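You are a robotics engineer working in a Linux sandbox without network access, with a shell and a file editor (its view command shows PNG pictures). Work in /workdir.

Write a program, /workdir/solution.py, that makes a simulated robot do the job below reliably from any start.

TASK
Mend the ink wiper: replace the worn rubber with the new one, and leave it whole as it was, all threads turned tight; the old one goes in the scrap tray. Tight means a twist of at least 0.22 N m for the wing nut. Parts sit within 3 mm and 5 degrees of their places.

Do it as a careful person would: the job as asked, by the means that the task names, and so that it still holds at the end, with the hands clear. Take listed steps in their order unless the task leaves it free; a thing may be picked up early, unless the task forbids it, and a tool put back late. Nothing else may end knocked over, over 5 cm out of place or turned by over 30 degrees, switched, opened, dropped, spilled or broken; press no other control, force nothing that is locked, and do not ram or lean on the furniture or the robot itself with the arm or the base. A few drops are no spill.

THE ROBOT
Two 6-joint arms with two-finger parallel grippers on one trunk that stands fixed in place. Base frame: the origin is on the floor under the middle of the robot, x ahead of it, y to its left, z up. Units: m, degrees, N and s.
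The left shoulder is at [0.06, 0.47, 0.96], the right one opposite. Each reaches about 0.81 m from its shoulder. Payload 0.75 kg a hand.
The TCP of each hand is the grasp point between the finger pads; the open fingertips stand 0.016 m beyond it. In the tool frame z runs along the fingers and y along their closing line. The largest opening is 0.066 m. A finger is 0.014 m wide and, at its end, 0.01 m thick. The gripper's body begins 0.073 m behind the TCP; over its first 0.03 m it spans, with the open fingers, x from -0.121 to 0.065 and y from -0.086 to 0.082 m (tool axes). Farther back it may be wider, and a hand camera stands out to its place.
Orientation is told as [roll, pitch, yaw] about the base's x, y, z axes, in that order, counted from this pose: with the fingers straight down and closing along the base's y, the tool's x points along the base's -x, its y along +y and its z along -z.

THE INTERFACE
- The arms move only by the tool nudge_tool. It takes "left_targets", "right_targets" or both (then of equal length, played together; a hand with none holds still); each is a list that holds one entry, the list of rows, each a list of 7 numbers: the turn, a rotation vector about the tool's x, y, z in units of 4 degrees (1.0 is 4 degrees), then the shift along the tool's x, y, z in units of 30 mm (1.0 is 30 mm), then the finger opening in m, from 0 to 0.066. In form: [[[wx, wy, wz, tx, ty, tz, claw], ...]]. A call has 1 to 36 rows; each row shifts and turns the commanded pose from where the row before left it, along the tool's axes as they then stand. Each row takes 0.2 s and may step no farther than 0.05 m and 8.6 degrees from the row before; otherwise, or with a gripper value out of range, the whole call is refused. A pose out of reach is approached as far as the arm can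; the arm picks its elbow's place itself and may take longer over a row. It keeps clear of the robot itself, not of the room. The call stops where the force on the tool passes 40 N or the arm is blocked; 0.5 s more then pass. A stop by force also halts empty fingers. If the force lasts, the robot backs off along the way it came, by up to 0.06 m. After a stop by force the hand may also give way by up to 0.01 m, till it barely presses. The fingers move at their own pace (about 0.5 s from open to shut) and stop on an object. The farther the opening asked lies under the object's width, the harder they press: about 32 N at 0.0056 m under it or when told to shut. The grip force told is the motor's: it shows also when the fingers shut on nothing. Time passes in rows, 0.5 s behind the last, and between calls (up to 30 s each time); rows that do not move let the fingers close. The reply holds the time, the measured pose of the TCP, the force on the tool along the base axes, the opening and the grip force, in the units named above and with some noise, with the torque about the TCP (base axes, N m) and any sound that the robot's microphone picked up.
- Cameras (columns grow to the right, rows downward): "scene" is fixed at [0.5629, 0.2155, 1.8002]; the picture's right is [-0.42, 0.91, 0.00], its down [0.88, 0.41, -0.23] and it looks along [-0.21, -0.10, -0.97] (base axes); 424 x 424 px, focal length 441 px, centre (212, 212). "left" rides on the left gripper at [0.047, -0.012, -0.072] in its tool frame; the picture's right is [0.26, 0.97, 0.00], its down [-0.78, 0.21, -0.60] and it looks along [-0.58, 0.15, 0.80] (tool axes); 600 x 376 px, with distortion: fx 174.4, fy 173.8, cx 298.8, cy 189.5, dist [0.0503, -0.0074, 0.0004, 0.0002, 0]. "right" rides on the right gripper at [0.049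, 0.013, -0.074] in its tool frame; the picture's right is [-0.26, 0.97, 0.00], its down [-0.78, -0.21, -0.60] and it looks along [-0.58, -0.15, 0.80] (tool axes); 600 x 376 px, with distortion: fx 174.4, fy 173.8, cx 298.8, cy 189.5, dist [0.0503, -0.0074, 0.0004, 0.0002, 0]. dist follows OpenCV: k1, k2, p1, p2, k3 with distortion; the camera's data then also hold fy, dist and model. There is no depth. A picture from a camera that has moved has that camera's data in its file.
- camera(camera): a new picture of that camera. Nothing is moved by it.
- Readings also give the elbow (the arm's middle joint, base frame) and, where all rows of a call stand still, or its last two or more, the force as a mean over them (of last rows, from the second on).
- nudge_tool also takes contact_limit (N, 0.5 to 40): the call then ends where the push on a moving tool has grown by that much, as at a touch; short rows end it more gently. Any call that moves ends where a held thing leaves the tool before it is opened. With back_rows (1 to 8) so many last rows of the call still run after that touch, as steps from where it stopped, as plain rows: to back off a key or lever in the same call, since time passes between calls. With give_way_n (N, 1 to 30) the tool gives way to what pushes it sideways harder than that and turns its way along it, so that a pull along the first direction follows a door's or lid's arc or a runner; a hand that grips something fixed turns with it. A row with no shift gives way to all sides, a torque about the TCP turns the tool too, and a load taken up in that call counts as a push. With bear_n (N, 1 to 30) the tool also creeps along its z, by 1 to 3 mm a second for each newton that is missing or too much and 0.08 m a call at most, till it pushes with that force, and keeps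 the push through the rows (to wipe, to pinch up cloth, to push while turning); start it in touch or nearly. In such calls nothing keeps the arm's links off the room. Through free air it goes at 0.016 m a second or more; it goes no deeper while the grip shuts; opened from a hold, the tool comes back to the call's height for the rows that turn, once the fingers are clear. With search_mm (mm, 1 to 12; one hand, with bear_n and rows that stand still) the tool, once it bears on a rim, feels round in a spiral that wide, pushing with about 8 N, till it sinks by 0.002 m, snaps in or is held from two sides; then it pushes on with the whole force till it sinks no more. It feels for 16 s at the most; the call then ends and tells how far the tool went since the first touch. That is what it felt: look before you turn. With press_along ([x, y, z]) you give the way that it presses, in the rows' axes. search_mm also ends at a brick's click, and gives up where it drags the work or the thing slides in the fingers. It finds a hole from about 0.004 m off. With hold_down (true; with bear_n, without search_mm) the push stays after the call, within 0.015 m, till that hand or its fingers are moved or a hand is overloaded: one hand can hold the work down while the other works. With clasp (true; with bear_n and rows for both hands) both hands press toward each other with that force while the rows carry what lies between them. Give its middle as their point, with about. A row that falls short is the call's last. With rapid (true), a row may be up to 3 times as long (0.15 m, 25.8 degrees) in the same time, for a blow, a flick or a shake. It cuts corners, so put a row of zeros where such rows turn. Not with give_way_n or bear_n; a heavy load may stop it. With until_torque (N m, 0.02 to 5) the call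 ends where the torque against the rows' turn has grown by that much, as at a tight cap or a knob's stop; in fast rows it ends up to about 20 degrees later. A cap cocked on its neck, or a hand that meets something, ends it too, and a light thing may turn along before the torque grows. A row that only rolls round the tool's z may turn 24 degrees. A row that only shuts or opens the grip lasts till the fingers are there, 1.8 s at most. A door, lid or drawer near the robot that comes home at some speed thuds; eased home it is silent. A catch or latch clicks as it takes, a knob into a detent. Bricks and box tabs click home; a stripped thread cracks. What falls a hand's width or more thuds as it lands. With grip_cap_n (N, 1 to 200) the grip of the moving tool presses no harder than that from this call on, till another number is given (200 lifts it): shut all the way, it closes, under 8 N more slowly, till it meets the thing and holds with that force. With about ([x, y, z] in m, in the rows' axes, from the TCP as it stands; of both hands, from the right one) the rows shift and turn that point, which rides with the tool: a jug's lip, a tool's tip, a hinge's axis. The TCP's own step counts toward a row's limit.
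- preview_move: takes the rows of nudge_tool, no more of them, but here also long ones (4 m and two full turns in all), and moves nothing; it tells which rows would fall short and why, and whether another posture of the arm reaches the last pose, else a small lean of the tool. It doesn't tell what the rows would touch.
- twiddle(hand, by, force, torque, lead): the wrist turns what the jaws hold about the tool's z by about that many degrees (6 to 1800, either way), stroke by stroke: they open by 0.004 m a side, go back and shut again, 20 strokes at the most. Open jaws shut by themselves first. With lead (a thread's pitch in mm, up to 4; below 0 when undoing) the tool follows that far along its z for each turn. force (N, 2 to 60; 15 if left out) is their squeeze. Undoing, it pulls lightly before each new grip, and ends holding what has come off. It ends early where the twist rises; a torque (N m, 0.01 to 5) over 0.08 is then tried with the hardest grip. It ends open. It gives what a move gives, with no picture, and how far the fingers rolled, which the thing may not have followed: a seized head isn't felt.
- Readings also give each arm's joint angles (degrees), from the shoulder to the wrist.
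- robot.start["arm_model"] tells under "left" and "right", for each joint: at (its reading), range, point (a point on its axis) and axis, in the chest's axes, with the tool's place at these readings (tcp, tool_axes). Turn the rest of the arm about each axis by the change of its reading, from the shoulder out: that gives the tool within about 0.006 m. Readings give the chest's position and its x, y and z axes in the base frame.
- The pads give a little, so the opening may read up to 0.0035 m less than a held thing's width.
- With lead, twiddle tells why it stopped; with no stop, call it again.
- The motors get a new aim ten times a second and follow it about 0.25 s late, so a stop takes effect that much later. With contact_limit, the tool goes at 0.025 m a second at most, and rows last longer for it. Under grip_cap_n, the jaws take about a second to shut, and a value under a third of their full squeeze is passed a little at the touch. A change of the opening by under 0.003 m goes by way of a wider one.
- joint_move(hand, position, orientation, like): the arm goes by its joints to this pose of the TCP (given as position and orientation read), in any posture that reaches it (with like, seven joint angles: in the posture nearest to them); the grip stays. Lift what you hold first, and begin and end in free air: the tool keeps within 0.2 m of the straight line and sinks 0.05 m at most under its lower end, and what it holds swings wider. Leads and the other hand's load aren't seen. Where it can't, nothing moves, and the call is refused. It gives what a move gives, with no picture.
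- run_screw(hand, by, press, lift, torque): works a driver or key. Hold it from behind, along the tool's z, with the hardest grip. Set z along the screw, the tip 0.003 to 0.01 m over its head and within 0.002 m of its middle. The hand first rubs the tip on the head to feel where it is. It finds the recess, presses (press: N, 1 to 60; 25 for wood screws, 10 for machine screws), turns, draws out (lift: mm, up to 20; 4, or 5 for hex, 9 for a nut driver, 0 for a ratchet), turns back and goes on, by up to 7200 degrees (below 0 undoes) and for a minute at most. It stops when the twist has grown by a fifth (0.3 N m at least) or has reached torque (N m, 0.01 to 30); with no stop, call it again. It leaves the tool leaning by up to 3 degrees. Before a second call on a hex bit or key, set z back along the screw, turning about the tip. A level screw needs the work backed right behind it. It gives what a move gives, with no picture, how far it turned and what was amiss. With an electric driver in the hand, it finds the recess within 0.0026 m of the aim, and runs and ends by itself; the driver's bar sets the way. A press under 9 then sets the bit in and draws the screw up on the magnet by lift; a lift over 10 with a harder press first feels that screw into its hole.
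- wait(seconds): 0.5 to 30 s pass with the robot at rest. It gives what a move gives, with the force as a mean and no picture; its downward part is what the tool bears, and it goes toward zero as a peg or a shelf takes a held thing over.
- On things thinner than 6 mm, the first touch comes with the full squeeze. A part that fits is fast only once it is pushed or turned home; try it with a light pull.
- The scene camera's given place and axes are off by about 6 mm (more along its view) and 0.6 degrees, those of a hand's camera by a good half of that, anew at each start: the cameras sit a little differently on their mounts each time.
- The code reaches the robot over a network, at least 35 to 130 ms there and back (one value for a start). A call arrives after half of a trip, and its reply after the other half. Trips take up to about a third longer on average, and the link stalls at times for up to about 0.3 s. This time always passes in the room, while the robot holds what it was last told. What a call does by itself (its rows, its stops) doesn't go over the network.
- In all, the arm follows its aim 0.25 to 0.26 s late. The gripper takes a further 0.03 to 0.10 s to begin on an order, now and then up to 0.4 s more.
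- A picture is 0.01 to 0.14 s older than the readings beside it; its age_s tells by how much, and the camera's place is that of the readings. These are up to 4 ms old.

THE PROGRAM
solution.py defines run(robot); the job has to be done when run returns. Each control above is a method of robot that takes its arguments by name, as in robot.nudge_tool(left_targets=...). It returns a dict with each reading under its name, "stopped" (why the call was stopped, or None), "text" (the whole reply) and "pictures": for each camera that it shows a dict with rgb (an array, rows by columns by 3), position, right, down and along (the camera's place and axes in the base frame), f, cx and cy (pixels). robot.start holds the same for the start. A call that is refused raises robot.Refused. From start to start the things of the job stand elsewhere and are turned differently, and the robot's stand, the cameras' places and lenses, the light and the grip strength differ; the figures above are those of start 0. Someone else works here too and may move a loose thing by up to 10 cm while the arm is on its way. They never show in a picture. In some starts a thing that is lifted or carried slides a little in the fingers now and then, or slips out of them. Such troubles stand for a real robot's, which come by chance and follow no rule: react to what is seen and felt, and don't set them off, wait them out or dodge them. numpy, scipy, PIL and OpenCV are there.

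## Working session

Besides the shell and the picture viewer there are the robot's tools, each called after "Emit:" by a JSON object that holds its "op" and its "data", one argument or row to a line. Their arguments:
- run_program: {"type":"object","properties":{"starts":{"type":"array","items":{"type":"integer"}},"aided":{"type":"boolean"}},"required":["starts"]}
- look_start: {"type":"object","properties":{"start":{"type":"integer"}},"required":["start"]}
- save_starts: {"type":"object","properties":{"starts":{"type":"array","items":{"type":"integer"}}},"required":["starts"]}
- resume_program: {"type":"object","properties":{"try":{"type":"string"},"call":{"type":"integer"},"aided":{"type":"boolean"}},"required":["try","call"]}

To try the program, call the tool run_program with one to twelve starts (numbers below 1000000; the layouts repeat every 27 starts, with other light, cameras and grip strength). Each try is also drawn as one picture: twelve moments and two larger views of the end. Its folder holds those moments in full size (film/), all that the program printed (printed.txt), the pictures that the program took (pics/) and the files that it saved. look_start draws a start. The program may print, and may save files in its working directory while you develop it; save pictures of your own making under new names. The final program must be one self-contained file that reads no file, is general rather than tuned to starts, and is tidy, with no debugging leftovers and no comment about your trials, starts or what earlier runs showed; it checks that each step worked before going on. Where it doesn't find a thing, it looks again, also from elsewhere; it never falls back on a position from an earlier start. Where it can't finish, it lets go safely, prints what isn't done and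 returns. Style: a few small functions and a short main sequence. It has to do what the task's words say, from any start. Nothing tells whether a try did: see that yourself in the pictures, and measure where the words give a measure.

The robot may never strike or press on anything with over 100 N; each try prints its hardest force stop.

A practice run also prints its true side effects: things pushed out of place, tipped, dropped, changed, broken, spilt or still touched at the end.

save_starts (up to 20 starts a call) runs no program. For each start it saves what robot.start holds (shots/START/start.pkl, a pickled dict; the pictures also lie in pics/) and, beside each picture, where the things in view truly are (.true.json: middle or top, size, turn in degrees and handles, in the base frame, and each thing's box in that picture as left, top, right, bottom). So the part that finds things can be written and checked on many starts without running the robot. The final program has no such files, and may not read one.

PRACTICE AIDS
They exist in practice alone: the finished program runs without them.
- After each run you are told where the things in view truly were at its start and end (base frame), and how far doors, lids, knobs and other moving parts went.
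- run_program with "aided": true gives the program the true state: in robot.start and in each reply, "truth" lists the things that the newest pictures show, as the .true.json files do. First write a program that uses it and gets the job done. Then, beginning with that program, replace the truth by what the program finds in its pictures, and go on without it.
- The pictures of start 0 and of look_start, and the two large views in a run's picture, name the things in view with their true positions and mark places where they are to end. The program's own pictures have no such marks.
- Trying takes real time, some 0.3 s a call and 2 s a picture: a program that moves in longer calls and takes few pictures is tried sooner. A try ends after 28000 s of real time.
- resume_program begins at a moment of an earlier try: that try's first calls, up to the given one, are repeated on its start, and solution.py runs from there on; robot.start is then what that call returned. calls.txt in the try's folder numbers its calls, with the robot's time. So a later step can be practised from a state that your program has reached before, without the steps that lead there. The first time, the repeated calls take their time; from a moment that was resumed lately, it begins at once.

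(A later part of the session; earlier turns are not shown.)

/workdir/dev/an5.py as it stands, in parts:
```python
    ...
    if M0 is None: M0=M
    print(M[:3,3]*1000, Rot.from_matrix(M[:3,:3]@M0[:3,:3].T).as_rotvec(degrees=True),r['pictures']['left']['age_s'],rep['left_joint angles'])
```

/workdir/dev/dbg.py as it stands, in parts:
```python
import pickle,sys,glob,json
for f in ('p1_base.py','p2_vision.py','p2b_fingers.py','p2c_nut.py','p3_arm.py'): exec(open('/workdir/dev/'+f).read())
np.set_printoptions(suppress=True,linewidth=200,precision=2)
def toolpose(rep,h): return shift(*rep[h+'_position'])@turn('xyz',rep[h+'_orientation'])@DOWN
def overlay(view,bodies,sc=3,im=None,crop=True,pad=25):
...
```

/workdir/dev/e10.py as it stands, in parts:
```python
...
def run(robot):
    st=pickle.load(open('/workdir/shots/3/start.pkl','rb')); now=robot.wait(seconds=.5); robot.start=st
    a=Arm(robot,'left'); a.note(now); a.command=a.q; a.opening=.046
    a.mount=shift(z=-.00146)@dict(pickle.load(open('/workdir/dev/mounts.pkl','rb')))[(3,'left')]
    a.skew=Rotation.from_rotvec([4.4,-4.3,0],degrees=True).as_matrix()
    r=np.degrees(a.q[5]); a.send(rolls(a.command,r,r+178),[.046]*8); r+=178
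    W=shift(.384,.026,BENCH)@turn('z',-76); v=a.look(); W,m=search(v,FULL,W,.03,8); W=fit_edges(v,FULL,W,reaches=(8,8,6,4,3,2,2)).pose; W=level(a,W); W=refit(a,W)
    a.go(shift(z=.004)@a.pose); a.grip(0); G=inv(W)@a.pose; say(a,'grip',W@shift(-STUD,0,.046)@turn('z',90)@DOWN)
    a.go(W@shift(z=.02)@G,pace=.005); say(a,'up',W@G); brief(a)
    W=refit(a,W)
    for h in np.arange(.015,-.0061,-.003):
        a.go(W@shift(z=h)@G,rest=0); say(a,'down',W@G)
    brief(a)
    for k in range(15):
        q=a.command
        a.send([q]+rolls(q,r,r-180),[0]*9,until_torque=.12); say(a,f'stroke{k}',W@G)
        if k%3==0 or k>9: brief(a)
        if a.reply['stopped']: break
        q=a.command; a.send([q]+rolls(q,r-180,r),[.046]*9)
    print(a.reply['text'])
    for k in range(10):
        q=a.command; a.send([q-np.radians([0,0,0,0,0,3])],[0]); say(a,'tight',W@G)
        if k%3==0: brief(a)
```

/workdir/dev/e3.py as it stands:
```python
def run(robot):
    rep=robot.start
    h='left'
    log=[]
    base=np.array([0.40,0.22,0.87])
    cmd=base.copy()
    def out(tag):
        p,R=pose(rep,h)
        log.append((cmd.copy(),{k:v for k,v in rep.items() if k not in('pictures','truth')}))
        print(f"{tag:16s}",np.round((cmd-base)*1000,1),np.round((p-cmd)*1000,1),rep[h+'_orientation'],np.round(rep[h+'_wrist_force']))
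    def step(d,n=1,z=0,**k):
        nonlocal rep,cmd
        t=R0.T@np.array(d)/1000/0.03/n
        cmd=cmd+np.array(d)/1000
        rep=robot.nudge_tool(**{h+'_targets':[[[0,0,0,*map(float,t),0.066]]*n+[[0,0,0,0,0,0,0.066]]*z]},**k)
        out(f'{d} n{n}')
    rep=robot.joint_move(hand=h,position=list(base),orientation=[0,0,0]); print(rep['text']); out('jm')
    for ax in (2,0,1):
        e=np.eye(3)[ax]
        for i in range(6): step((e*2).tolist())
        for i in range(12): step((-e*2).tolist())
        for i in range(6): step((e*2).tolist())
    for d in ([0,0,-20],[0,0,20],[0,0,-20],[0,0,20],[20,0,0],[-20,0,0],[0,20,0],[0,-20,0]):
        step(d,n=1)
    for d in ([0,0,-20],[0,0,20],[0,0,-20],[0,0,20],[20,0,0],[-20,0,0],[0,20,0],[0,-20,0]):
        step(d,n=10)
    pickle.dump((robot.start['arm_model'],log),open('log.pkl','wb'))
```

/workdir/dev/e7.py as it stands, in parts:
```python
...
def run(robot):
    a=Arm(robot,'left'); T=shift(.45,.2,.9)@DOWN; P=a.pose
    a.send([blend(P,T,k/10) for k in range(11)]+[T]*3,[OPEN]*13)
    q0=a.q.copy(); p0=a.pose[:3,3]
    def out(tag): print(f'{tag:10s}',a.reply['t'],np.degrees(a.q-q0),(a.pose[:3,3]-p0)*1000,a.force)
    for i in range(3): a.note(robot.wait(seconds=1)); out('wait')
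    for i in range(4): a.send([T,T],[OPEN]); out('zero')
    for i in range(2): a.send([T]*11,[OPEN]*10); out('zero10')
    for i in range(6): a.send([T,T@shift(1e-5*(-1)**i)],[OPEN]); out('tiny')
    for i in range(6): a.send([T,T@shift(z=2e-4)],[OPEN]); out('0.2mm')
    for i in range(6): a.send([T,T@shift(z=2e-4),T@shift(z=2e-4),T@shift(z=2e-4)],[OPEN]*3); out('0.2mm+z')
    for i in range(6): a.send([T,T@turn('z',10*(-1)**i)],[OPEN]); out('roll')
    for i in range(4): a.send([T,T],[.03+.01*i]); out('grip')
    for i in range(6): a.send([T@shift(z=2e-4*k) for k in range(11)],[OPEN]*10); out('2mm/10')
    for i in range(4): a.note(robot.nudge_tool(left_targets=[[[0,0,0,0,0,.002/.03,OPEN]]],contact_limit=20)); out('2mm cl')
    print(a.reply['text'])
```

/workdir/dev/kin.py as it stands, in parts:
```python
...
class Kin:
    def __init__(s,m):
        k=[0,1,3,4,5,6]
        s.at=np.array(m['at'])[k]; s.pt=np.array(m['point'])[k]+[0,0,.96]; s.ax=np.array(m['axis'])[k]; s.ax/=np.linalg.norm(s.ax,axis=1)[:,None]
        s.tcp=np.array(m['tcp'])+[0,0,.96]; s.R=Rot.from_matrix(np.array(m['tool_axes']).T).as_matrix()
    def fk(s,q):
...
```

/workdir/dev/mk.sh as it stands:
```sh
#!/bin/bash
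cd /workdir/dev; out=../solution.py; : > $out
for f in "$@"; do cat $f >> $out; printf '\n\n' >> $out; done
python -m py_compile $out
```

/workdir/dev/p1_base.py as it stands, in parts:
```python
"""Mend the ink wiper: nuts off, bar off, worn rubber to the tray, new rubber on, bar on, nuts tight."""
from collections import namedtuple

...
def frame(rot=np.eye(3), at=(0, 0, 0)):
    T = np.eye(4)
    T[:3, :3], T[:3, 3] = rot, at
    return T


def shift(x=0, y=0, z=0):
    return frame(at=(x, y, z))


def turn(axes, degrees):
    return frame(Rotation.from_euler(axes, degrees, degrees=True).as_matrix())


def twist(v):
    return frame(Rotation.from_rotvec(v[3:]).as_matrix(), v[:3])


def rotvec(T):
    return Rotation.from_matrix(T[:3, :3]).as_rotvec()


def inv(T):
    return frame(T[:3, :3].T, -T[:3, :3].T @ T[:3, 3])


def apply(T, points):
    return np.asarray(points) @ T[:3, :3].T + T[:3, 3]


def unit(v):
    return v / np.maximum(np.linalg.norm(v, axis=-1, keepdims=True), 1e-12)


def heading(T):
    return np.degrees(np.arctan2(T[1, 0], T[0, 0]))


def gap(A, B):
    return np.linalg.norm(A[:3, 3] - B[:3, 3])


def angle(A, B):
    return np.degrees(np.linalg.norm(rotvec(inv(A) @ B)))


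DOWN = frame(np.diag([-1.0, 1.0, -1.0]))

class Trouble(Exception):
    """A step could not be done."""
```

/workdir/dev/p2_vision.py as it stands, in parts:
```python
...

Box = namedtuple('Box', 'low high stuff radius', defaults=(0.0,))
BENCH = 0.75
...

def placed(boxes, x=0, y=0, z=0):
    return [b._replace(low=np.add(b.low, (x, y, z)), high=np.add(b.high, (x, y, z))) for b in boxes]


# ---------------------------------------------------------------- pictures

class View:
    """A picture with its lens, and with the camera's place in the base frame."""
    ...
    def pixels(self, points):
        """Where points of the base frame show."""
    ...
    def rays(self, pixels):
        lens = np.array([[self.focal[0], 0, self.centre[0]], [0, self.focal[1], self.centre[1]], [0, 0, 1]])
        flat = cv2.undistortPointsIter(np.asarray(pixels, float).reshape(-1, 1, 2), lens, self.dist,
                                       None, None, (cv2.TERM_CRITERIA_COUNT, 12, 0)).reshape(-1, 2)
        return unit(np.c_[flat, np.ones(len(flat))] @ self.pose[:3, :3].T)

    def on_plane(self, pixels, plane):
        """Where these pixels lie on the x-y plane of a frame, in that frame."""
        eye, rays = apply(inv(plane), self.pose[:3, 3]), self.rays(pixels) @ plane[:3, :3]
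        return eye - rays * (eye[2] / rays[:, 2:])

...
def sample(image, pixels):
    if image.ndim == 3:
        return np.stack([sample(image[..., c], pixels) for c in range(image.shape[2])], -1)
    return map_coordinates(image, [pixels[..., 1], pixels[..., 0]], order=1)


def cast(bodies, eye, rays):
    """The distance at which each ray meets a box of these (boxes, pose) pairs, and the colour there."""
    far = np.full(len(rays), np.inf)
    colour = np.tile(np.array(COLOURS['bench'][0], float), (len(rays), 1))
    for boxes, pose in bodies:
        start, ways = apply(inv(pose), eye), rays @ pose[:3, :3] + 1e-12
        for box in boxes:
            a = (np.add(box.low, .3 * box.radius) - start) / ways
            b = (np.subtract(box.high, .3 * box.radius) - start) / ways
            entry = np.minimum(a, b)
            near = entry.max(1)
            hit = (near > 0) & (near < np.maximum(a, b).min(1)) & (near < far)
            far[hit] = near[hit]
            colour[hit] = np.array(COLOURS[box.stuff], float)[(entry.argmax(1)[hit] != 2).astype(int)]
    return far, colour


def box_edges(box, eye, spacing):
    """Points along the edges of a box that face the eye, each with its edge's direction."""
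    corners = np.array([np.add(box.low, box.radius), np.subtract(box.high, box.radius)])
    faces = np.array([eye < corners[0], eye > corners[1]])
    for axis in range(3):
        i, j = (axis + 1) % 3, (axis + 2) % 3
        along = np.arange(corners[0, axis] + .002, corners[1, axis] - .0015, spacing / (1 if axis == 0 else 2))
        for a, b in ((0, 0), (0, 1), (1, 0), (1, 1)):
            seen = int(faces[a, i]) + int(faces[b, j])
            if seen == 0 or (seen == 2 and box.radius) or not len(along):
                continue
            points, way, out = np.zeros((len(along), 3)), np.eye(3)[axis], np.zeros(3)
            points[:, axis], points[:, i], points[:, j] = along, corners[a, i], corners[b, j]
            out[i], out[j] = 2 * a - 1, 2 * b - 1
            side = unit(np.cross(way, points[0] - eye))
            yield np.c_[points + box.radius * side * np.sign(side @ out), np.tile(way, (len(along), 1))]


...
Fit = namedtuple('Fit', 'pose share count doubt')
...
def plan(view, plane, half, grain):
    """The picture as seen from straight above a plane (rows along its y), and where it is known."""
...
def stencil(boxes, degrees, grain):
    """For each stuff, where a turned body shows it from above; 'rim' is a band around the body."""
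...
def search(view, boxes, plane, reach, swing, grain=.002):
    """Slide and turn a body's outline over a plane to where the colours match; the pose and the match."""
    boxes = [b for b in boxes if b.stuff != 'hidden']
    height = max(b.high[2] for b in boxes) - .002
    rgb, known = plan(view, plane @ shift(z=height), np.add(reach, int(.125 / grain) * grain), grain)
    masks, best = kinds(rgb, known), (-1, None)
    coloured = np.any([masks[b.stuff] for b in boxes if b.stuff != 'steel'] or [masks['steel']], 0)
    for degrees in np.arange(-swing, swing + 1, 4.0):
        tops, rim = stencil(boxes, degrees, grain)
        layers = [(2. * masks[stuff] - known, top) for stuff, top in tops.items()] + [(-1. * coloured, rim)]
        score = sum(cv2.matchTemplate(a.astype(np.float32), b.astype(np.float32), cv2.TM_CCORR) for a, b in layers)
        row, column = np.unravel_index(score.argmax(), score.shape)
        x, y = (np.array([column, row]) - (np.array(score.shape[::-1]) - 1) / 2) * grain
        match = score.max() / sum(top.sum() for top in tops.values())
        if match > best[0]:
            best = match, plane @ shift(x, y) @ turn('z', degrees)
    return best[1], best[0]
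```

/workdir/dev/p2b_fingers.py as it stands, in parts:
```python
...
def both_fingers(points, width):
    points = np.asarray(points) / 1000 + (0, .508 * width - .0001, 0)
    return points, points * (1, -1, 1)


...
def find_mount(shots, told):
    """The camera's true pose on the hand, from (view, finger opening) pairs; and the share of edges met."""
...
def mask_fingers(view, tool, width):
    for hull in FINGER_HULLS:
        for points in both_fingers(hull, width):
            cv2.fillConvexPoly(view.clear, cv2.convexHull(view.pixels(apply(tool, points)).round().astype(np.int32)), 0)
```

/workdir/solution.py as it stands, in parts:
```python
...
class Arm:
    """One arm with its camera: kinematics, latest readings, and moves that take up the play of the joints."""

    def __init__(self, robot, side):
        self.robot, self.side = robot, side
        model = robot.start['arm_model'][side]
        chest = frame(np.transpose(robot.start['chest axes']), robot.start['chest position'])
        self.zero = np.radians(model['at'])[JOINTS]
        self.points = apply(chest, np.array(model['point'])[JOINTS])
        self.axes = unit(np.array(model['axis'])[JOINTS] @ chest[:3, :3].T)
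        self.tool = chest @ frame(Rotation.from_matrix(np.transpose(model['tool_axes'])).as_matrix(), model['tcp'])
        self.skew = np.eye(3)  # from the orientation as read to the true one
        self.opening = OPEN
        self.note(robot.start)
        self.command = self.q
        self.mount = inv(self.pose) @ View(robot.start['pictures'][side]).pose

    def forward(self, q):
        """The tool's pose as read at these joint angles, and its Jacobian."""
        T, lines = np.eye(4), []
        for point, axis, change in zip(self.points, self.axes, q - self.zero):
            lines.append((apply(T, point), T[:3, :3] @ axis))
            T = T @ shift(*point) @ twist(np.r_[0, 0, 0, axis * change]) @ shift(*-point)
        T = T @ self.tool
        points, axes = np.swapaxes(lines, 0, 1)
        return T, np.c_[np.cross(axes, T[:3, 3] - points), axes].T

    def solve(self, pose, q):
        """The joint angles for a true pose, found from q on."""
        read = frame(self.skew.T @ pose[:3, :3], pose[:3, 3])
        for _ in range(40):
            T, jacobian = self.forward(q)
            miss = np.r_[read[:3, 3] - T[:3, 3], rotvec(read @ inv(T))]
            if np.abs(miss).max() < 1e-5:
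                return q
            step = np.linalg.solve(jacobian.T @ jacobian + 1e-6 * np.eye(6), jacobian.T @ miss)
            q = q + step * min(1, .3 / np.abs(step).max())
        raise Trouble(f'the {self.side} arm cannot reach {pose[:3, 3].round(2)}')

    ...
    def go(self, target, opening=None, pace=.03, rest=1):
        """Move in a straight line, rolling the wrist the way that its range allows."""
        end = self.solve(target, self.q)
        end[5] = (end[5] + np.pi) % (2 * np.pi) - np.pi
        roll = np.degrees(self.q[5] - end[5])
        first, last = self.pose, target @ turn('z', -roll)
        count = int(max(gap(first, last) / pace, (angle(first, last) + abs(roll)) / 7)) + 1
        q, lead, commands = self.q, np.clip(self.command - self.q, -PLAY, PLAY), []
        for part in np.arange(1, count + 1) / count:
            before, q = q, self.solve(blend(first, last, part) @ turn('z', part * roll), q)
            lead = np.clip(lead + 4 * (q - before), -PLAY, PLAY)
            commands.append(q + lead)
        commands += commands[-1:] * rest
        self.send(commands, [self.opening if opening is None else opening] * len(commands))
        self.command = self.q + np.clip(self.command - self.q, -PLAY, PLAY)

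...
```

View /workdir/dev/a.png

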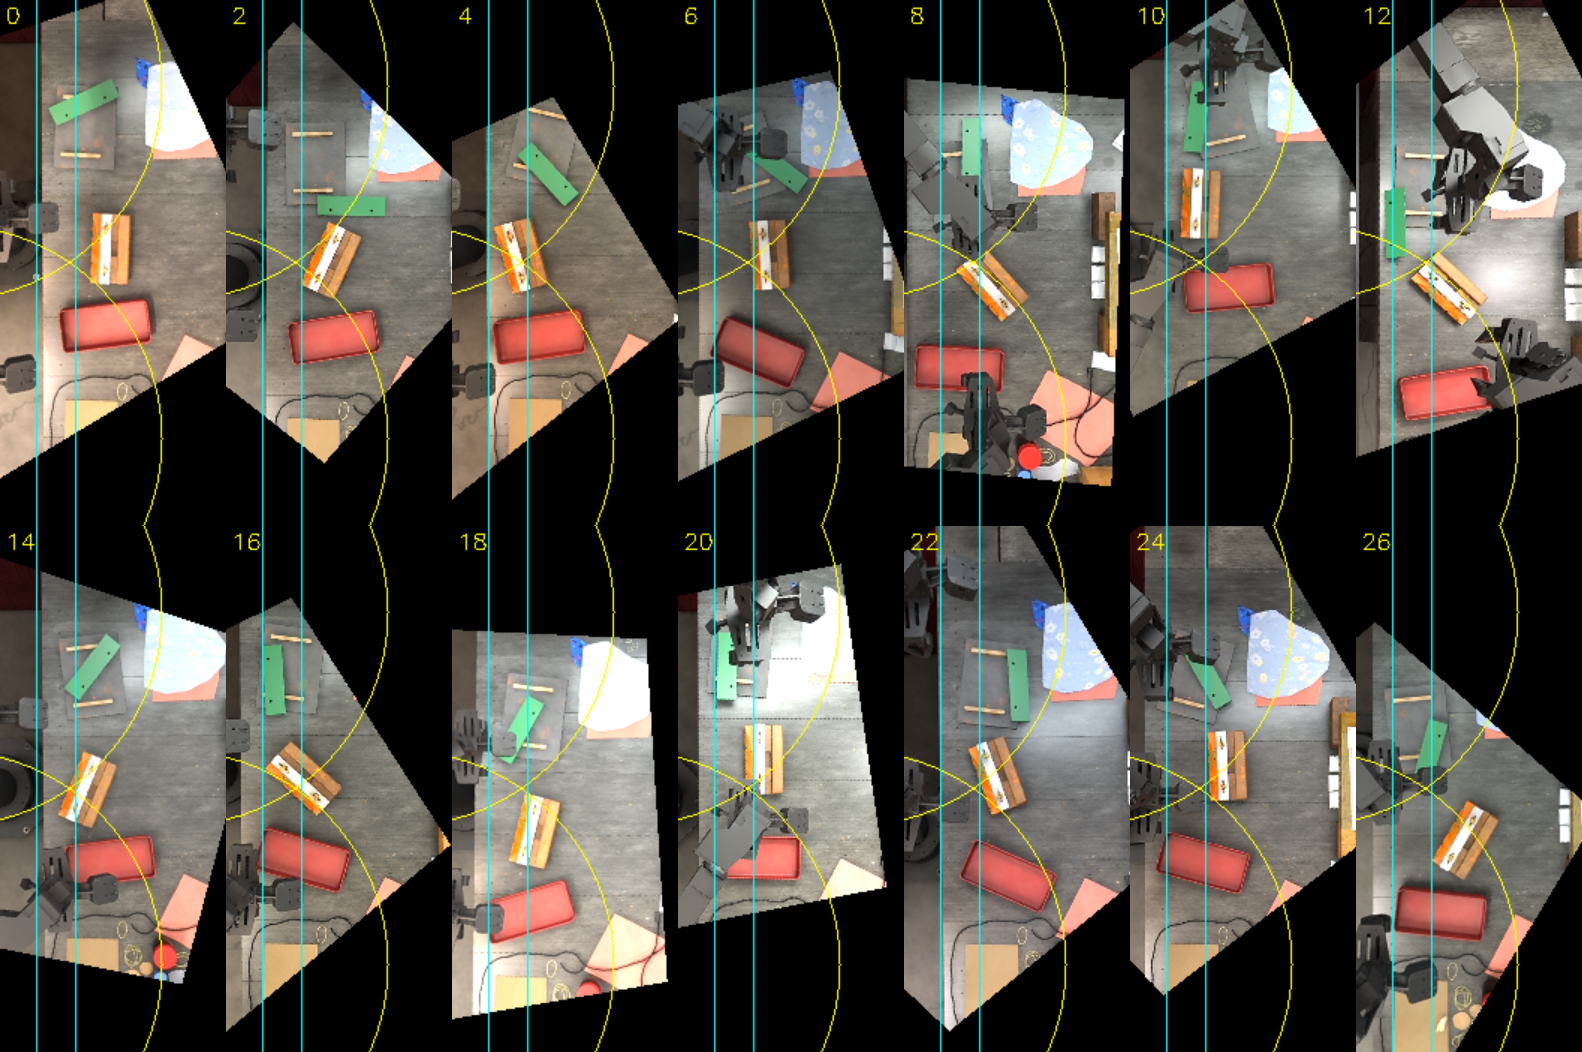

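```bash
cd /workdir/dev; mkdir -p old; cp p*.py old/; python - <<'E'
import re
s=open('p1_base.py').read()
s=s.replace('''DOWN = frame(''','''def wrap(degrees):
    return (degrees + 180) % 360 - 180


def flat(T, height):
    """The level pose at this height that lies under or over a pose."""
    return shift(*T[:2, 3], height) @ turn('z', heading(T))


def blend(A, B, part):
    return frame(A[:3, :3] @ Rotation.from_rotvec(part * rotvec(inv(A) @ B)).as_matrix(),
                 A[:3, 3] + part * (B[:3, 3] - A[:3, 3]))


DOWN = frame(''')
open('p1_base.py','w').write(s)

s=open('p2_vision.py').read()
a,b=s.index("Box = namedtuple"),s.index("def placed")
s=s[:a]+'''Box = namedtuple('Box', 'low high stuff radius hole', defaults=(0.0, 0.0))
BENCH = 0.75
STUD, STUD_TOP = 0.055, 0.033
BED, THICK = 0.010, 0.008
HANDLE = [Box((-.09, -.0135, 0), (.09, .031, BED), 'wood'),
          Box((-.09, .014, BED), (-.02, .031, .018), 'wood'),
          Box((.02, .014, BED), (.09, .031, .018), 'wood'),
          Box((-.09, .031, 0), (.09, .061, .028), 'wood', radius=.005),
          *(Box((x - .003, -.003, BED), (x + .003, .003, STUD_TOP), 'hidden') for x in (-STUD, STUD))]
WORN = [Box((-.09, -.0365, 0), (.09, .0135, THICK), 'worn')]
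NEW = [Box((-.09, -.0365, 0), (.09, .0135, THICK), 'new', hole=.0035)]
BAR = [Box((-.09, -.013, 0), (.09, .013, THICK), 'steel', hole=.0035)]
NUT = [Box((-.016, -.016, 0), (.016, .016, .02), 'hidden')]
TRAY = [Box((-.115, -.055, 0), (.115, .055, .004), 'red'),
        *(Box((-.115, y - .002, 0), (.115, y + .002, .03), 'red') for y in (-.053, .053)),
        *(Box((x - .002, -.055, 0), (x + .002, .055, .03), 'red') for x in (-.113, .113))]
BOARD = [Box((-.11, -.08, 0), (.11, .08, .008), 'bench'),
         *(Box((x - .0055, -.053, .008), (x + .0055, .053, .018), 'wood') for x in (-.076, .076))]
RING = np.array([(np.cos(a), np.sin(a), 0) for a in np.arange(16) * np.pi / 8])
# Rough colour of the top and of the sides.
COLOURS = {'bench': [(115, 112, 108)] * 2, 'wood': [(220, 155, 100), (120, 80, 45)],
           'worn': [(245, 150, 55), (140, 70, 20)], 'new': [(80, 165, 105), (40, 95, 58)],
           'steel': [(235, 230, 228), (115, 100, 90)], 'red': [(200, 80, 75), (130, 40, 40)],
           'hidden': [(np.nan,) * 3] * 2}


'''+s[b:]
s=s.replace('''            colour[hit] = np.array(COLOURS[box.stuff], float)[(entry.argmax(1)[hit] != 2).astype(int)]
''','''            colour[hit] = np.array(COLOURS[box.stuff], float)[(entry.argmax(1)[hit] != 2).astype(int)]
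            x, y, _ = (start + ways * near[:, None]).T
            colour[hit & (np.hypot(np.abs(x) - STUD, y) < box.hole)] = 40
''')
s=s.replace('''    faces = np.array([eye < corners[0], eye > corners[1]])
''','''    faces = np.array([eye < corners[0], eye > corners[1]])
    for x in (-STUD, STUD) if box.hole else ():
        yield np.c_[RING * box.hole + (x, 0, box.high[2]), np.roll(RING, 4, 0)]
''')
s=s.replace('''    boxes = [b for b in boxes if b.stuff != 'hidden']
    height''','''    boxes = [b for b in boxes if b.stuff not in ('hidden', 'bench')]
    height''')
s=s.replace('''    for degrees in np.arange(-swing, swing + 1, 4.0):
        tops, rim = stencil(boxes, degrees, grain)
        layers = [(2. * masks[stuff] - known, top)''','''    for degrees in np.arange(-swing, swing + 1, 4.0):
        tops, rim = stencil(boxes, degrees, grain)
        layers = [(1. * masks[stuff] - (known & ~masks[stuff] & ~masks['new']), top)''').replace(''' for stuff, top in tops.items()] + [(-1. * coloured, rim)]
''',''' for stuff, top in tops.items()]
        layers.append((-1. * coloured, rim))
''')
s+='''

def right_way_round(view, pose):
    """Of the two ways that a rubber may lie in its outline, the one that has its holes on the dark spots."""
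    level = cv2.GaussianBlur(view.rgb[..., 1], (0, 0), .7)
    patch = np.vstack([RING * r for r in (0, .002, .004, .006)])

    def darkness(way):
        around = [sample(level, view.pixels(apply(way, patch + (x, 0, THICK)))) + 1 for x in (-STUD, STUD)]
        return sum(1 - a.min() / np.median(a[-16:]) for a in around if a.min() > 1)

    return max(pose, pose @ shift(y=NEW[0].low[1] + NEW[0].high[1]) @ turn('z', 180), key=darkness)
'''
open('p2_vision.py','w').write(s)
E
cat > p2c_nut.py <<'E'
# ---------------------------------------------------------------- a wing nut, by its outline
# Its origin is under the hub, and its x runs along the wings.

WING = np.array([(r, y, z) for r, z in ((4, 4.5), (7, 8), (11, 20), (16, 18.7), (16, 12), (13.6, 7.7))
                 for y in (-1.5, 1.5)]) / 1000
NUT_HULLS = [np.vstack([RING * .0073 + (0, 0, z) for z in (.0016, .0092)]), WING, WING * (-1, 1, 1)]
NUT_HOLE = RING * .0024 + (0, 0, .008)


def grid(shape):
    return np.mgrid[:shape[0], :shape[1]][::-1].reshape(2, -1).T


def brass(view, pose, reach, others):
    """Around a place: the corner pixel, and +1 where brass shows, -1 where not, 0 where that cannot be told."""
    around = view.pixels(apply(pose, np.vstack([RING * (reach + .024) + (0, 0, z) for z in (-.004, .028)])))
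    low = np.clip(around.min(0), 0, np.subtract(view.clear.shape[::-1], 8)).astype(int)
    high = np.clip(around.max(0), low + 8, view.clear.shape[::-1]).astype(int)
    window = np.s_[low[1]:high[1], low[0]:high[0]]
    r, g, b = np.moveaxis(view.rgb[window], -1, 0)
    behind = cast(others, view.pose[:3, 3], view.rays(grid(r.shape) + low))[1]
    warm = (behind[:, 0] > 1.5 * behind[:, 2]).reshape(r.shape).astype(np.uint8)
    votes = np.clip((np.minimum(r, g) - b) / (.12 * g + 18) - 1, np.where(g > 245, -.3, -1), 1)
    return low, (votes * view.clear[window] * (1 - cv2.dilate(warm, np.ones((5, 5))))).astype(np.float32)


def nut_outline(view, pose, low, shape, zoom=1):
    image = np.zeros(shape, np.uint8)
    for hull, ink in (*((h, 1) for h in NUT_HULLS), (NUT_HOLE, 0)):
        corners = ((view.pixels(apply(pose, hull)) - low + .5) * zoom - .5) * 16
        cv2.fillConvexPoly(image, cv2.convexHull(corners.round().astype(np.int32)), ink, shift=4)
    return image


def fit_nut(view, guess, reach, swing, others, free=(0, 1, 5)):
    """Slide and turn a nut on its plane, then trim the free parts of its pose; share tells how well it matches."""
    low, votes = brass(view, guess, reach, others)
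    spots = np.vstack([view.on_plane(grid(votes.shape) + low, guess), np.zeros(3)])
    spots = spots[np.hypot(*spots[:, :2].T) <= reach]
    pixels, (top, start) = view.pixels(apply(guess, spots)) - low, (-np.inf, guess)
    for degrees in np.arange(-swing, swing + 1, 10):
        outline = nut_outline(view, guess @ turn('z', degrees), view.pixels(guess[:3, 3]) - 60, (121, 121))
        score = sample(cv2.filter2D(votes, -1, outline.astype(np.float32), borderType=cv2.BORDER_CONSTANT), pixels)
        if score.max() > top:
            top, start = score.max(), guess @ shift(*spots[score.argmax()]) @ turn('z', degrees)
    fine = cv2.resize(votes, None, fx=4, fy=4)

    def overlap(v):
        return (fine * nut_outline(view, start @ twist(v), low, fine.shape, 4)).sum() / 16

    x, steps = np.zeros(6), np.diag([.001] * 3 + [.08] * 3)[list(free)]
    top = overlap(x)
    for size in (2, 2, 1, 1, 1, .5, .5, .25, .25, .12, .12):
        for step in np.vstack([steps, -steps]) * size:
            if (value := overlap(x + step)) > top:
                top, x = value, x + step
    area = nut_outline(view, start @ twist(x), 4 * [0][0] + view.pixels(start[:3, 3]) - 60, (484, 484), 4).sum() / 16
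    return Fit(start @ twist(x), top / max(area, 1), top, None)
E
sed -i 's/4 \* \[0\]\[0\] + //' p2c_nut.py
cat > p3_arm.py <<'E'
# ---------------------------------------------------------------- the arms

OPEN = .066
JOINTS = [0, 1, 3, 4, 5, 6]
NIMBLE = [0, 4, 5]  # the joints with little play: base, wrist pitch and roll
PLAY = np.radians([.08, .75, .4, .1, .2, .1])  # how far a command must lead each joint before it moves
STIFFNESS = np.array([43, 265, 227, 10, 37, 10])  # N m per radian
WRIST, TIP = .2, .016  # from the wrist to the TCP, and on to the fingertips
SPAN, REACH = .606, .588  # from the shoulder to the wrist: stretched out, and as far as is used
ROLL = 166
CRUISE = BENCH + .085


class Arm:
    """One arm with its camera: kinematics, latest readings, and moves that take up the play of the joints."""

    def __init__(self, robot, side):
        self.robot, self.side = robot, side
        model = robot.start['arm_model'][side]
        chest = frame(np.transpose(robot.start['chest axes']), robot.start['chest position'])
        axes = unit(np.array(model['axis'])[JOINTS] @ chest[:3, :3].T)
        self.signs = np.where([1, 0, 0, 0, 0, 1], np.sign(axes[:, 2]), 1)  # base and roll count anticlockwise
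        self.axes, self.zero = axes * self.signs[:, None], np.radians(model['at'])[JOINTS] * self.signs
        self.points = apply(chest, np.array(model['point'])[JOINTS])
        self.shoulder = self.points[1]
        self.tool = chest @ frame(Rotation.from_matrix(np.transpose(model['tool_axes'])).as_matrix(), model['tcp'])
        self.skew, self.offset = np.eye(3), np.zeros(3)  # from the pose as read to the true one
        self.opening, self.load = OPEN, 0
        self.note(robot.start)
        self.command = self.q
        self.mount = inv(self.pose) @ View(robot.start['pictures'][side]).pose

    def forward(self, q):
        """The tool's pose as read at these joint angles, and its Jacobian."""
        T, lines = np.eye(4), []
        for point, axis, change in zip(self.points, self.axes, q - self.zero):
            lines.append((apply(T, point), T[:3, :3] @ axis))
            T = T @ shift(*point) @ twist(np.r_[0, 0, 0, axis * change]) @ shift(*-point)
        T = T @ self.tool
        points, axes = np.swapaxes(lines, 0, 1)
        return T, np.c_[np.cross(axes, T[:3, 3] - points), axes].T

    def solve(self, pose, q):
        """The joint angles for a true pose, found from q on."""
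        read = frame(self.skew.T @ pose[:3, :3], pose[:3, 3] - self.offset)
        for _ in range(40):
            T, jacobian = self.forward(q)
            miss = np.r_[read[:3, 3] - T[:3, 3], rotvec(read @ inv(T))]
            if np.abs(miss).max() < 1e-5:
                return q
            step = np.linalg.solve(jacobian.T @ jacobian + 1e-6 * np.eye(6), jacobian.T @ miss)
            q = q + step * min(1, .3 / np.abs(step).max())
        raise Trouble(f'the {self.side} arm cannot reach {pose[:3, 3].round(2)}')

    def wrist(self, pose):
        """From the shoulder to the wrist, for a true pose of the tool."""
        return pose[:3, 3] - self.offset - WRIST * self.skew.T @ pose[:3, 2] - self.shoulder

    def roll_for(self, pose):
        """About what the last joint reads at a pose; at 0 the camera is on the shoulder's side."""
        (x, y, _), ahead = self.wrist(pose), -self.skew.T @ pose[:3, 0]
        return wrap(np.degrees(np.arctan2(ahead[1], ahead[0]) - np.arctan2(y, x)))

    def rolled(self, pose, roll):
        return pose @ turn('z', self.roll_for(pose) - roll)

    def reaches(self, pose, spare=0):
        """Whether the arm can work at a pose, well off its limits and with its wrist bent."""
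        wrist = self.wrist(pose) + (0, 0, .03)
        length = np.linalg.norm(wrist)
        if length > REACH - spare:
            return False
        dip = np.arccos(length / SPAN) - np.arcsin(wrist[2] / length)
        forearm = np.r_[unit(wrist[:2]) * np.cos(dip), -np.sin(dip)]
        lean = np.degrees(np.arccos(min(-pose[2, 2], 1)))
        return forearm @ pose[:3, 2] < .94 and abs(self.roll_for(pose)) < ROLL - lean / 2

    def toward(self, pose, height):
        """The pose at this height over another, drawn toward the shoulder as far as the reach asks."""
        pose = shift(z=height - pose[2, 3]) @ pose
        wrist = self.wrist(pose)
        excess = np.linalg.norm(wrist[:2]) - np.sqrt((REACH + .006) ** 2 - wrist[2] ** 2)
        return shift(*-unit(wrist[:2]) * max(excess, 0)) @ pose

    @property
    def pose(self):
        return frame(self.skew @ self.read[:3, :3], self.read[:3, 3] + self.offset)

    @property
    def roll(self):
        return np.degrees(self.q[5])

    def anchor(self, seen, known):
        """Correct the readings so that a thing seen at one pose comes to lie at the other."""
        true = known @ inv(seen) @ self.pose
        self.skew, self.offset = true[:3, :3] @ self.read[:3, :3].T, true[:3, 3] - self.read[:3, 3]

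    def strain(self, force):
        """By how much the joints give under this downward force on the tool."""
        return self.forward(self.q)[1][2] * force / STIFFNESS

    def note(self, reply):
        self.reply, side = reply, self.side
        self.read = shift(*reply[side + '_position']) @ turn('xyz', reply[side + '_orientation']) @ DOWN
        self.width = reply[side + '_width']
        self.q = self.solve(self.pose, np.radians(reply[side + '_joint angles'])[JOINTS] * self.signs)

    def send(self, commands, opening=None, **options):
        """Play a chain of joint commands, one row each; tell whether a torque limit ended it."""
        self.opening = self.opening if opening is None else opening
        aims = [self.forward(q)[0] for q in [self.command, *commands]]
        steps = [inv(a) @ b for a, b in zip(aims, aims[1:])]
        rows = [[*(np.degrees(rotvec(s)) / 4).tolist(), *(s[:3, 3] / .03).tolist(), float(self.opening)] for s in steps]
        for first in range(0, len(rows), 36):
            self.note(self.robot.nudge_tool(**{self.side + '_targets': [rows[first:first + 36]]}, **options))
            self.command = commands[first:first + 36][-1]
            if stopped := self.reply['stopped']:
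                self.command = self.q
                if 'until_torque' not in options:
                    raise Trouble(f'the {self.side} arm was stopped: {stopped}')
                return True
        return False

    def go(self, target, opening=None, pace=.03):
        """Move in a straight line, rolling the wrist the way that its range allows."""
        first, sag = self.pose, self.strain(self.load)
        roll = self.roll + wrap(self.roll_for(first) - self.roll) - self.roll_for(target)
        last = target @ turn('z', -roll)
        count = int(max(gap(first, last) / pace, angle(first, last) / 6, (angle(first, last) + abs(roll)) / 7.5)) + 1
        q, lead, commands = self.q, np.clip(self.command - self.q - sag, -PLAY, PLAY), []
        for part in np.arange(1, count + 1) / count:
            before, q = q, self.solve(blend(first, last, part) @ turn('z', part * roll), q)
            q[5] = np.clip(q[5], -3, 3)
            lead = np.clip(lead + 4 * (q - before), -PLAY, PLAY)
            commands.append(q + lead + sag)
        self.send([(self.command + commands[0]) / 2, *commands], opening)

    def travel(self, target, opening=None):
        """Go to a pose by way of a height that clears everything on the bench."""
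        if gap(self.pose, shift(*target[:2, 3], self.pose[2, 3])) > .01 or angle(self.pose, target) > 10:
            if self.pose[2, 3] < CRUISE - .008:
                self.go(self.toward(self.pose, CRUISE), pace=.02)
            if target[2, 3] < CRUISE - .008:
                self.go(self.toward(target, CRUISE), opening)
        self.go(target, opening)

    def miss(self, target):
        """How far the tool is off a pose, in x, y and heading."""
        return np.r_[target[:2, 3] - self.pose[:2, 3], rotvec(target @ inv(self.pose))[2]]

    def steer(self, target, rise=0):
        """One small step: the stiff joints make the rise, and the nimble ones bring the tool over the target."""
        jacobian, sag = self.forward(self.q)[1], self.strain(self.load)
        step = np.linalg.solve(jacobian, [0, 0, rise, 0, 0, 0])
        step[NIMBLE] += np.linalg.solve(jacobian[np.ix_([0, 1, 5], NIMBLE)], self.miss(target))
        way = np.where(step < 0, -1, 1)
        lead = (self.command - self.q - sag) * way
        lead[NIMBLE] = np.clip(lead, -2 * PLAY, 2 * PLAY)[NIMBLE]
        lead = np.maximum(lead, np.minimum(lead + 5 * np.abs(step), PLAY))
        command = self.q + step + lead * way + sag
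        count = int(np.abs(command - self.command).max() / .07) + 1
        self.send([self.command + (command - self.command) * (k + 1) / count for k in range(count)])

    def centre(self, target):
        for _ in range(4):
            if (np.abs(self.miss(target)) < (.0003, .0003, .004)).all():
                break
            self.steer(target)

    def creep(self, target, pace=.003):
        """Rise or sink to a pose in small steps; tell whether the tool came down on something before it."""
        way, push = np.sign(target[2, 3] - self.pose[2, 3]), 0
        while (left := (target[2, 3] - self.pose[2, 3]) * way) > .0007:
            before, step = self.pose[2, 3], np.clip(left, .0015, pace)
            self.steer(target, step * way)
            push = max(0, push + step - 1.5 * (self.pose[2, 3] - before) * way)
            if way < 0 and push > .0045:
                return True
            if push > .02:
                raise Trouble(f'something holds the {self.side} hand down')
        return False

    def bearing(self, force):
        """The command that presses down with this force from where the tool stands, or lets it rest."""
        give = self.strain(force)
        return self.q - give - np.sign(give) * PLAY * (0, 1, 1, 0, 0, 0) + self.strain(self.load)

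    def grip(self, opening):
        """Take all push off the tool, then shut or open the fingers."""
        if opening > self.opening:
            self.load = 0
            self.send([self.bearing(0)])
        self.send([self.bearing(0)] * 2, opening)

    def spin(self, roll, opening, press=0, pace=22, **options):
        """Set the fingers, then roll to this angle of the last joint; tell whether a torque limit ended that."""
        rest, pressing, start = self.bearing(0), self.bearing(press), self.roll
        rolls = np.radians(np.linspace(start, roll, int(abs(roll - start) / pace) + 2))
        commands = [rest] * (1 + (press > 0)) + [np.r_[pressing[:5], r] for r in rolls[int(press == 0):]]
        stopped = self.send(commands, opening, **options)
        if press and not stopped:
            self.send([self.bearing(0)])
        return stopped

    def look(self):
        view = View(self.robot.camera(camera=self.side)['pictures'][self.side])
        view.pose = self.pose @ self.mount
        mask_fingers(view, self.pose, self.width)
        return view

    def calibrate(self):
        """Find where the camera sits, by the fingers at three openings; tell whether they were seen well."""
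        shots = []
        for opening in (.025, .045, OPEN):
            self.send([self.command] * 2, opening)
            shots.append((self.look(), self.width))
            shots[-1][0].clear[:] = 1
        mount, share = find_mount(shots, self.mount)
        if share > .6:
            self.mount = mount
        return share > .6
E
```

```text
(no output)
```

```bash
cd /workdir/dev; python - <<'E'
s=open('p3_arm.py').read()
s=s.replace('''        self.send([(self.command + commands[0]) / 2, *commands], opening)
''','''        self.send([(self.command + commands[0]) / 2, *commands, commands[-1]], opening)
        # Any lead beyond the play is the arm's own sag: count it out from here on.
        self.command = self.q + sag + np.clip(self.command - self.q - sag, -PLAY, PLAY)
''')
open('p3_arm.py','w').write(s)
E
cat > p4_bench.py <<'E'
# ---------------------------------------------------------------- the bench: what lies where, and where there is room

MAP, MAP_HALF, MAP_GRAIN = shift(.5, 0, BENCH), (.32, .6), .004
Grip = namedtuple('Grip', 'pose opening cost')  # the tool's pose in the frame of what it holds


def strip_grip(boxes, along=.01, flip=0, lean=0, cant=0, rise=0):
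    """A grip across a strip: so far toward the camera's side, leaning that way, and canted sideways."""
    (_, near, _), (_, far, _) = boxes[0][:2]
    height = .0015 + rise + .005 * abs(np.sin(np.radians(lean))) - (far - near) / 2 * abs(np.sin(np.radians(cant)))
    pose = shift(0, (near + far) / 2, height) @ turn('z', flip) @ shift(x=-along) @ turn('yx', (-lean, cant))
    cost = 20 * abs(along - .01) + abs(lean) / 25 + abs(cant) / 4 + 200 * rise
    return Grip(pose @ DOWN @ shift(-.003, 0, -TIP), far - near + .012, cost)


def strip_grips(boxes):
    choices = product((.01, -.005, .025, -.02, .04, -.035, .055, -.05), (0, 180), (0, 10, 20, 28, -12),
                      (0, 7, -7, 14, -14), (0, .003))
    return sorted((strip_grip(boxes, *choice) for choice in choices), key=lambda grip: grip.cost)


def hand_points(opening):
    """Points on the underside of the hand, in the tool frame."""
    finger = [(x, y, z) for xs, ys, z in (((-2, 3, 8), (0, 2), 16), ((-6, 2, 10), (0, 6), 7), ((-12, 0, 13), (0, 14), -11),
                                          ((-4, 4, 12), (22, 30, 38, 46), -13), ((18, -20), (0, 16, 32, 46), -24))
              for x in xs for y in ys]
    body = np.array(list(product((-.121, -.06, 0, .065), (-.086, 0, .086), [-.073])))
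    return np.vstack([*both_fingers(finger, opening), body])


def footprint(boxes):
    low, high = np.min([b.low for b in boxes], 0), np.max([b.high for b in boxes], 0)
    return np.array(list(product(*(np.linspace(a, b, int((b - a) / .015) + 2) for a, b in zip(low[:2], high[:2])), [0])))


class Part:
    """A thing on the bench. One with a seat belongs on the handle; plain grips are those that can put it there."""

    def __init__(self, name, boxes, weight=0, seat=None, mounted=False):
        self.name, self.boxes, self.weight, self.seat, self.mounted = name, boxes, weight, seat, mounted
        self.pose, self.width, self.grips, self.plain = None, 0, [], []
        if boxes is NUT:
            self.width = .033
            self.grips = self.plain = [Grip(shift(z=.022) @ turn('z', a) @ DOWN, .046, 0) for a in (90, -90)]
        elif seat is not None:
            self.width, self.grips = boxes[0].high[1] - boxes[0].low[1], strip_grips(boxes)
            self.plain = self.grips[:2]


class Bench:
    """All that is known of the things on the bench."""

    def __init__(self):
        self.wiper = Part('wiper', HANDLE, 4)
        self.worn = Part('worn rubber', WORN, .8, shift(z=BED), True)
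        self.new = Part('new rubber', NEW, .8, shift(z=BED))
        self.bar = Part('clamp bar', BAR, 1, shift(z=BED + THICK), True)
        self.nuts = [Part('wing nut', NUT, 0, shift(x, 0, BED + 2 * THICK), True) for x in (-STUD, STUD)]
        self.tray, self.board = Part('scrap tray', TRAY), Part('spares board', BOARD)
        self.parts = [self.wiper, self.tray, self.new, self.board, self.worn, self.bar, *self.nuts]
        self.wiper.width = self.bar.width
        self.wiper.grips = [grip._replace(pose=self.bar.seat @ grip.pose) for grip in self.bar.grips
                            if abs(grip.pose[0, 3]) < .016]
        self.clutter = self.edge = None

    def shape(self, part):
        """A thing's boxes; the wiper's are those of the handle with all that is on it."""
        on_it = [p for p in self.parts if p.mounted and part is self.wiper]
        return part.boxes + [box for p in on_it for box in placed(p.boxes, *p.seat[:3, 3])]

    def place(self, part):
        return self.wiper.pose @ part.seat if part.mounted else part.pose

    def bodies(self, *but):
        return [(self.shape(p), p.pose) for p in self.parts if p.pose is not None and not p.mounted and p not in but]

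    def clear(self, points, bodies, margin):
        """Whether these points, coming from above, keep off the bench and the bodies."""
        for boxes, pose in bodies:
            x, y, z = apply(inv(pose), points).T
            for (x0, y0, _), (x1, y1, z1), *_ in boxes:
                if ((x > x0 - margin) & (x < x1 + margin) & (y > y0 - margin) & (y < y1 + margin) & (z < z1 - .001)).any():
                    return False
        return points[:, 2].min() > BENCH - .001

    def can_hold(self, arm, part, pose, grip, spare=0):
        """Whether an arm can have its open fingers round a part at this pose."""
        if not arm.reaches(pose @ grip.pose, spare):
            return False
        points = apply(pose @ grip.pose, hand_points(grip.opening))
        if part is not self.wiper and gap(pose, self.wiper.pose) > .03:
            return self.clear(points, self.bodies(part), .005)
        rest = [p for p in self.parts if p.mounted and p is not part]
        boxes = HANDLE + [box for p in rest for box in placed(p.boxes, *p.seat[:3, 3])]
        host = pose if part is self.wiper else self.wiper.pose
        return self.clear(points, [(boxes, host)], .001) and self.clear(points, self.bodies(part, self.wiper), .005)

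    def chart(self, view):
        """Mark what is not bare bench, the known things aside."""
        rgb, known = plan(view, MAP, MAP_HALF, MAP_GRAIN)
        level = rgb.mean(-1)
        usual = cv2.medianBlur(np.clip(level, 0, 255).astype(np.uint8), 21)
        tint = rgb / (level[..., None] + 30)
        tint -= np.median(tint[known], 0)
        busy = (np.ptp(tint, axis=-1) > .2) | (level < .6 * usual)
        busy = cv2.blur(1. * busy, (3, 3)) > .3
        self.clutter = ~known | (busy & (self.cover(self.bodies(), .02) == 0))
        self.edge = min(apply(p.pose, footprint(p.boxes))[:, 0].min() for p in (self.wiper, self.tray, self.board)
                        if p.pose is not None)

    def cover(self, bodies, margin=0):
        image = np.zeros([int(2 * h / MAP_GRAIN + 1.5) for h in MAP_HALF[::-1]], np.uint8)
        for boxes, pose in bodies:
            points = footprint(boxes)
            corners = apply(pose, points + margin * np.sign(points - points.mean(0)))
            cv2.fillConvexPoly(image, cv2.convexHull(self.cells(corners).round().astype(np.int32)), 1)
        return image

    def cells(self, points):
        return (points[..., :2] - MAP[:2, 3] + MAP_HALF) / MAP_GRAIN

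    def free(self, part, poses, margin):
        """Those of these poses at which a part lies on bare bench with this much room round it."""
        taken = self.clutter | (self.cover(self.bodies(part)) > 0)
        room = cv2.distanceTransform((~taken).astype(np.uint8), cv2.DIST_L2, 5) * MAP_GRAIN
        outline, base = footprint(self.shape(part)), footprint(part.boxes)
        return [pose for pose in poses if apply(pose, base)[:, 0].min() > self.edge - .008
                and sample(room, self.cells(apply(pose, outline))).min() > margin]

    def spots(self, part, cost, margin=.014):
        """Free poses for a part all over the bench, cheapest first."""
        places = [shift(x, y, BENCH) for x in np.arange(self.edge, .66, .015) for y in np.arange(-.45, .55, .015)]
        middle = inv(shift(*footprint(part.boxes).mean(0)))
        turns = [turn('z', a) @ middle for a in range(0, 360, 90 if part.boxes is NUT else 15)]
        places = sorted(self.free(Part('', NUT), places, 0) if part.boxes is not NUT else places, key=cost)
        for first in range(0, len(places), 40):
            yield from self.free(part, [place @ way for place in places[first:first + 40] for way in turns], margin)
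E
sed -i 's/^from collections import namedtuple/from collections import namedtuple\nfrom itertools import product/' p1_base.py
sed -i "s/'p2c_nut.py','p3_arm.py'/'p2c_nut.py','p3_arm.py','p4_bench.py'/" dbg.py
cat > e13.py <<'E'
def run(robot):
    arms=[Arm(robot,s) for s in ('left','right')]
    for a in arms: a.go(shift(.26,np.sign(a.shoulder[1])*.52,1.02)@turn('z',np.sign(a.shoulder[1])*20)@DOWN,pace=.045)
    r=robot.camera(camera='scene')
    hands=[robot.camera(camera=a.side) for a in arms]
    pickle.dump((r,hands,arms[1].reply),open('survey.pkl','wb'))
E
./mk.sh p1_base.py p2_vision.py p2b_fingers.py p2c_nut.py p3_arm.py e_common.py e13.py
```

```text
(no output)
```

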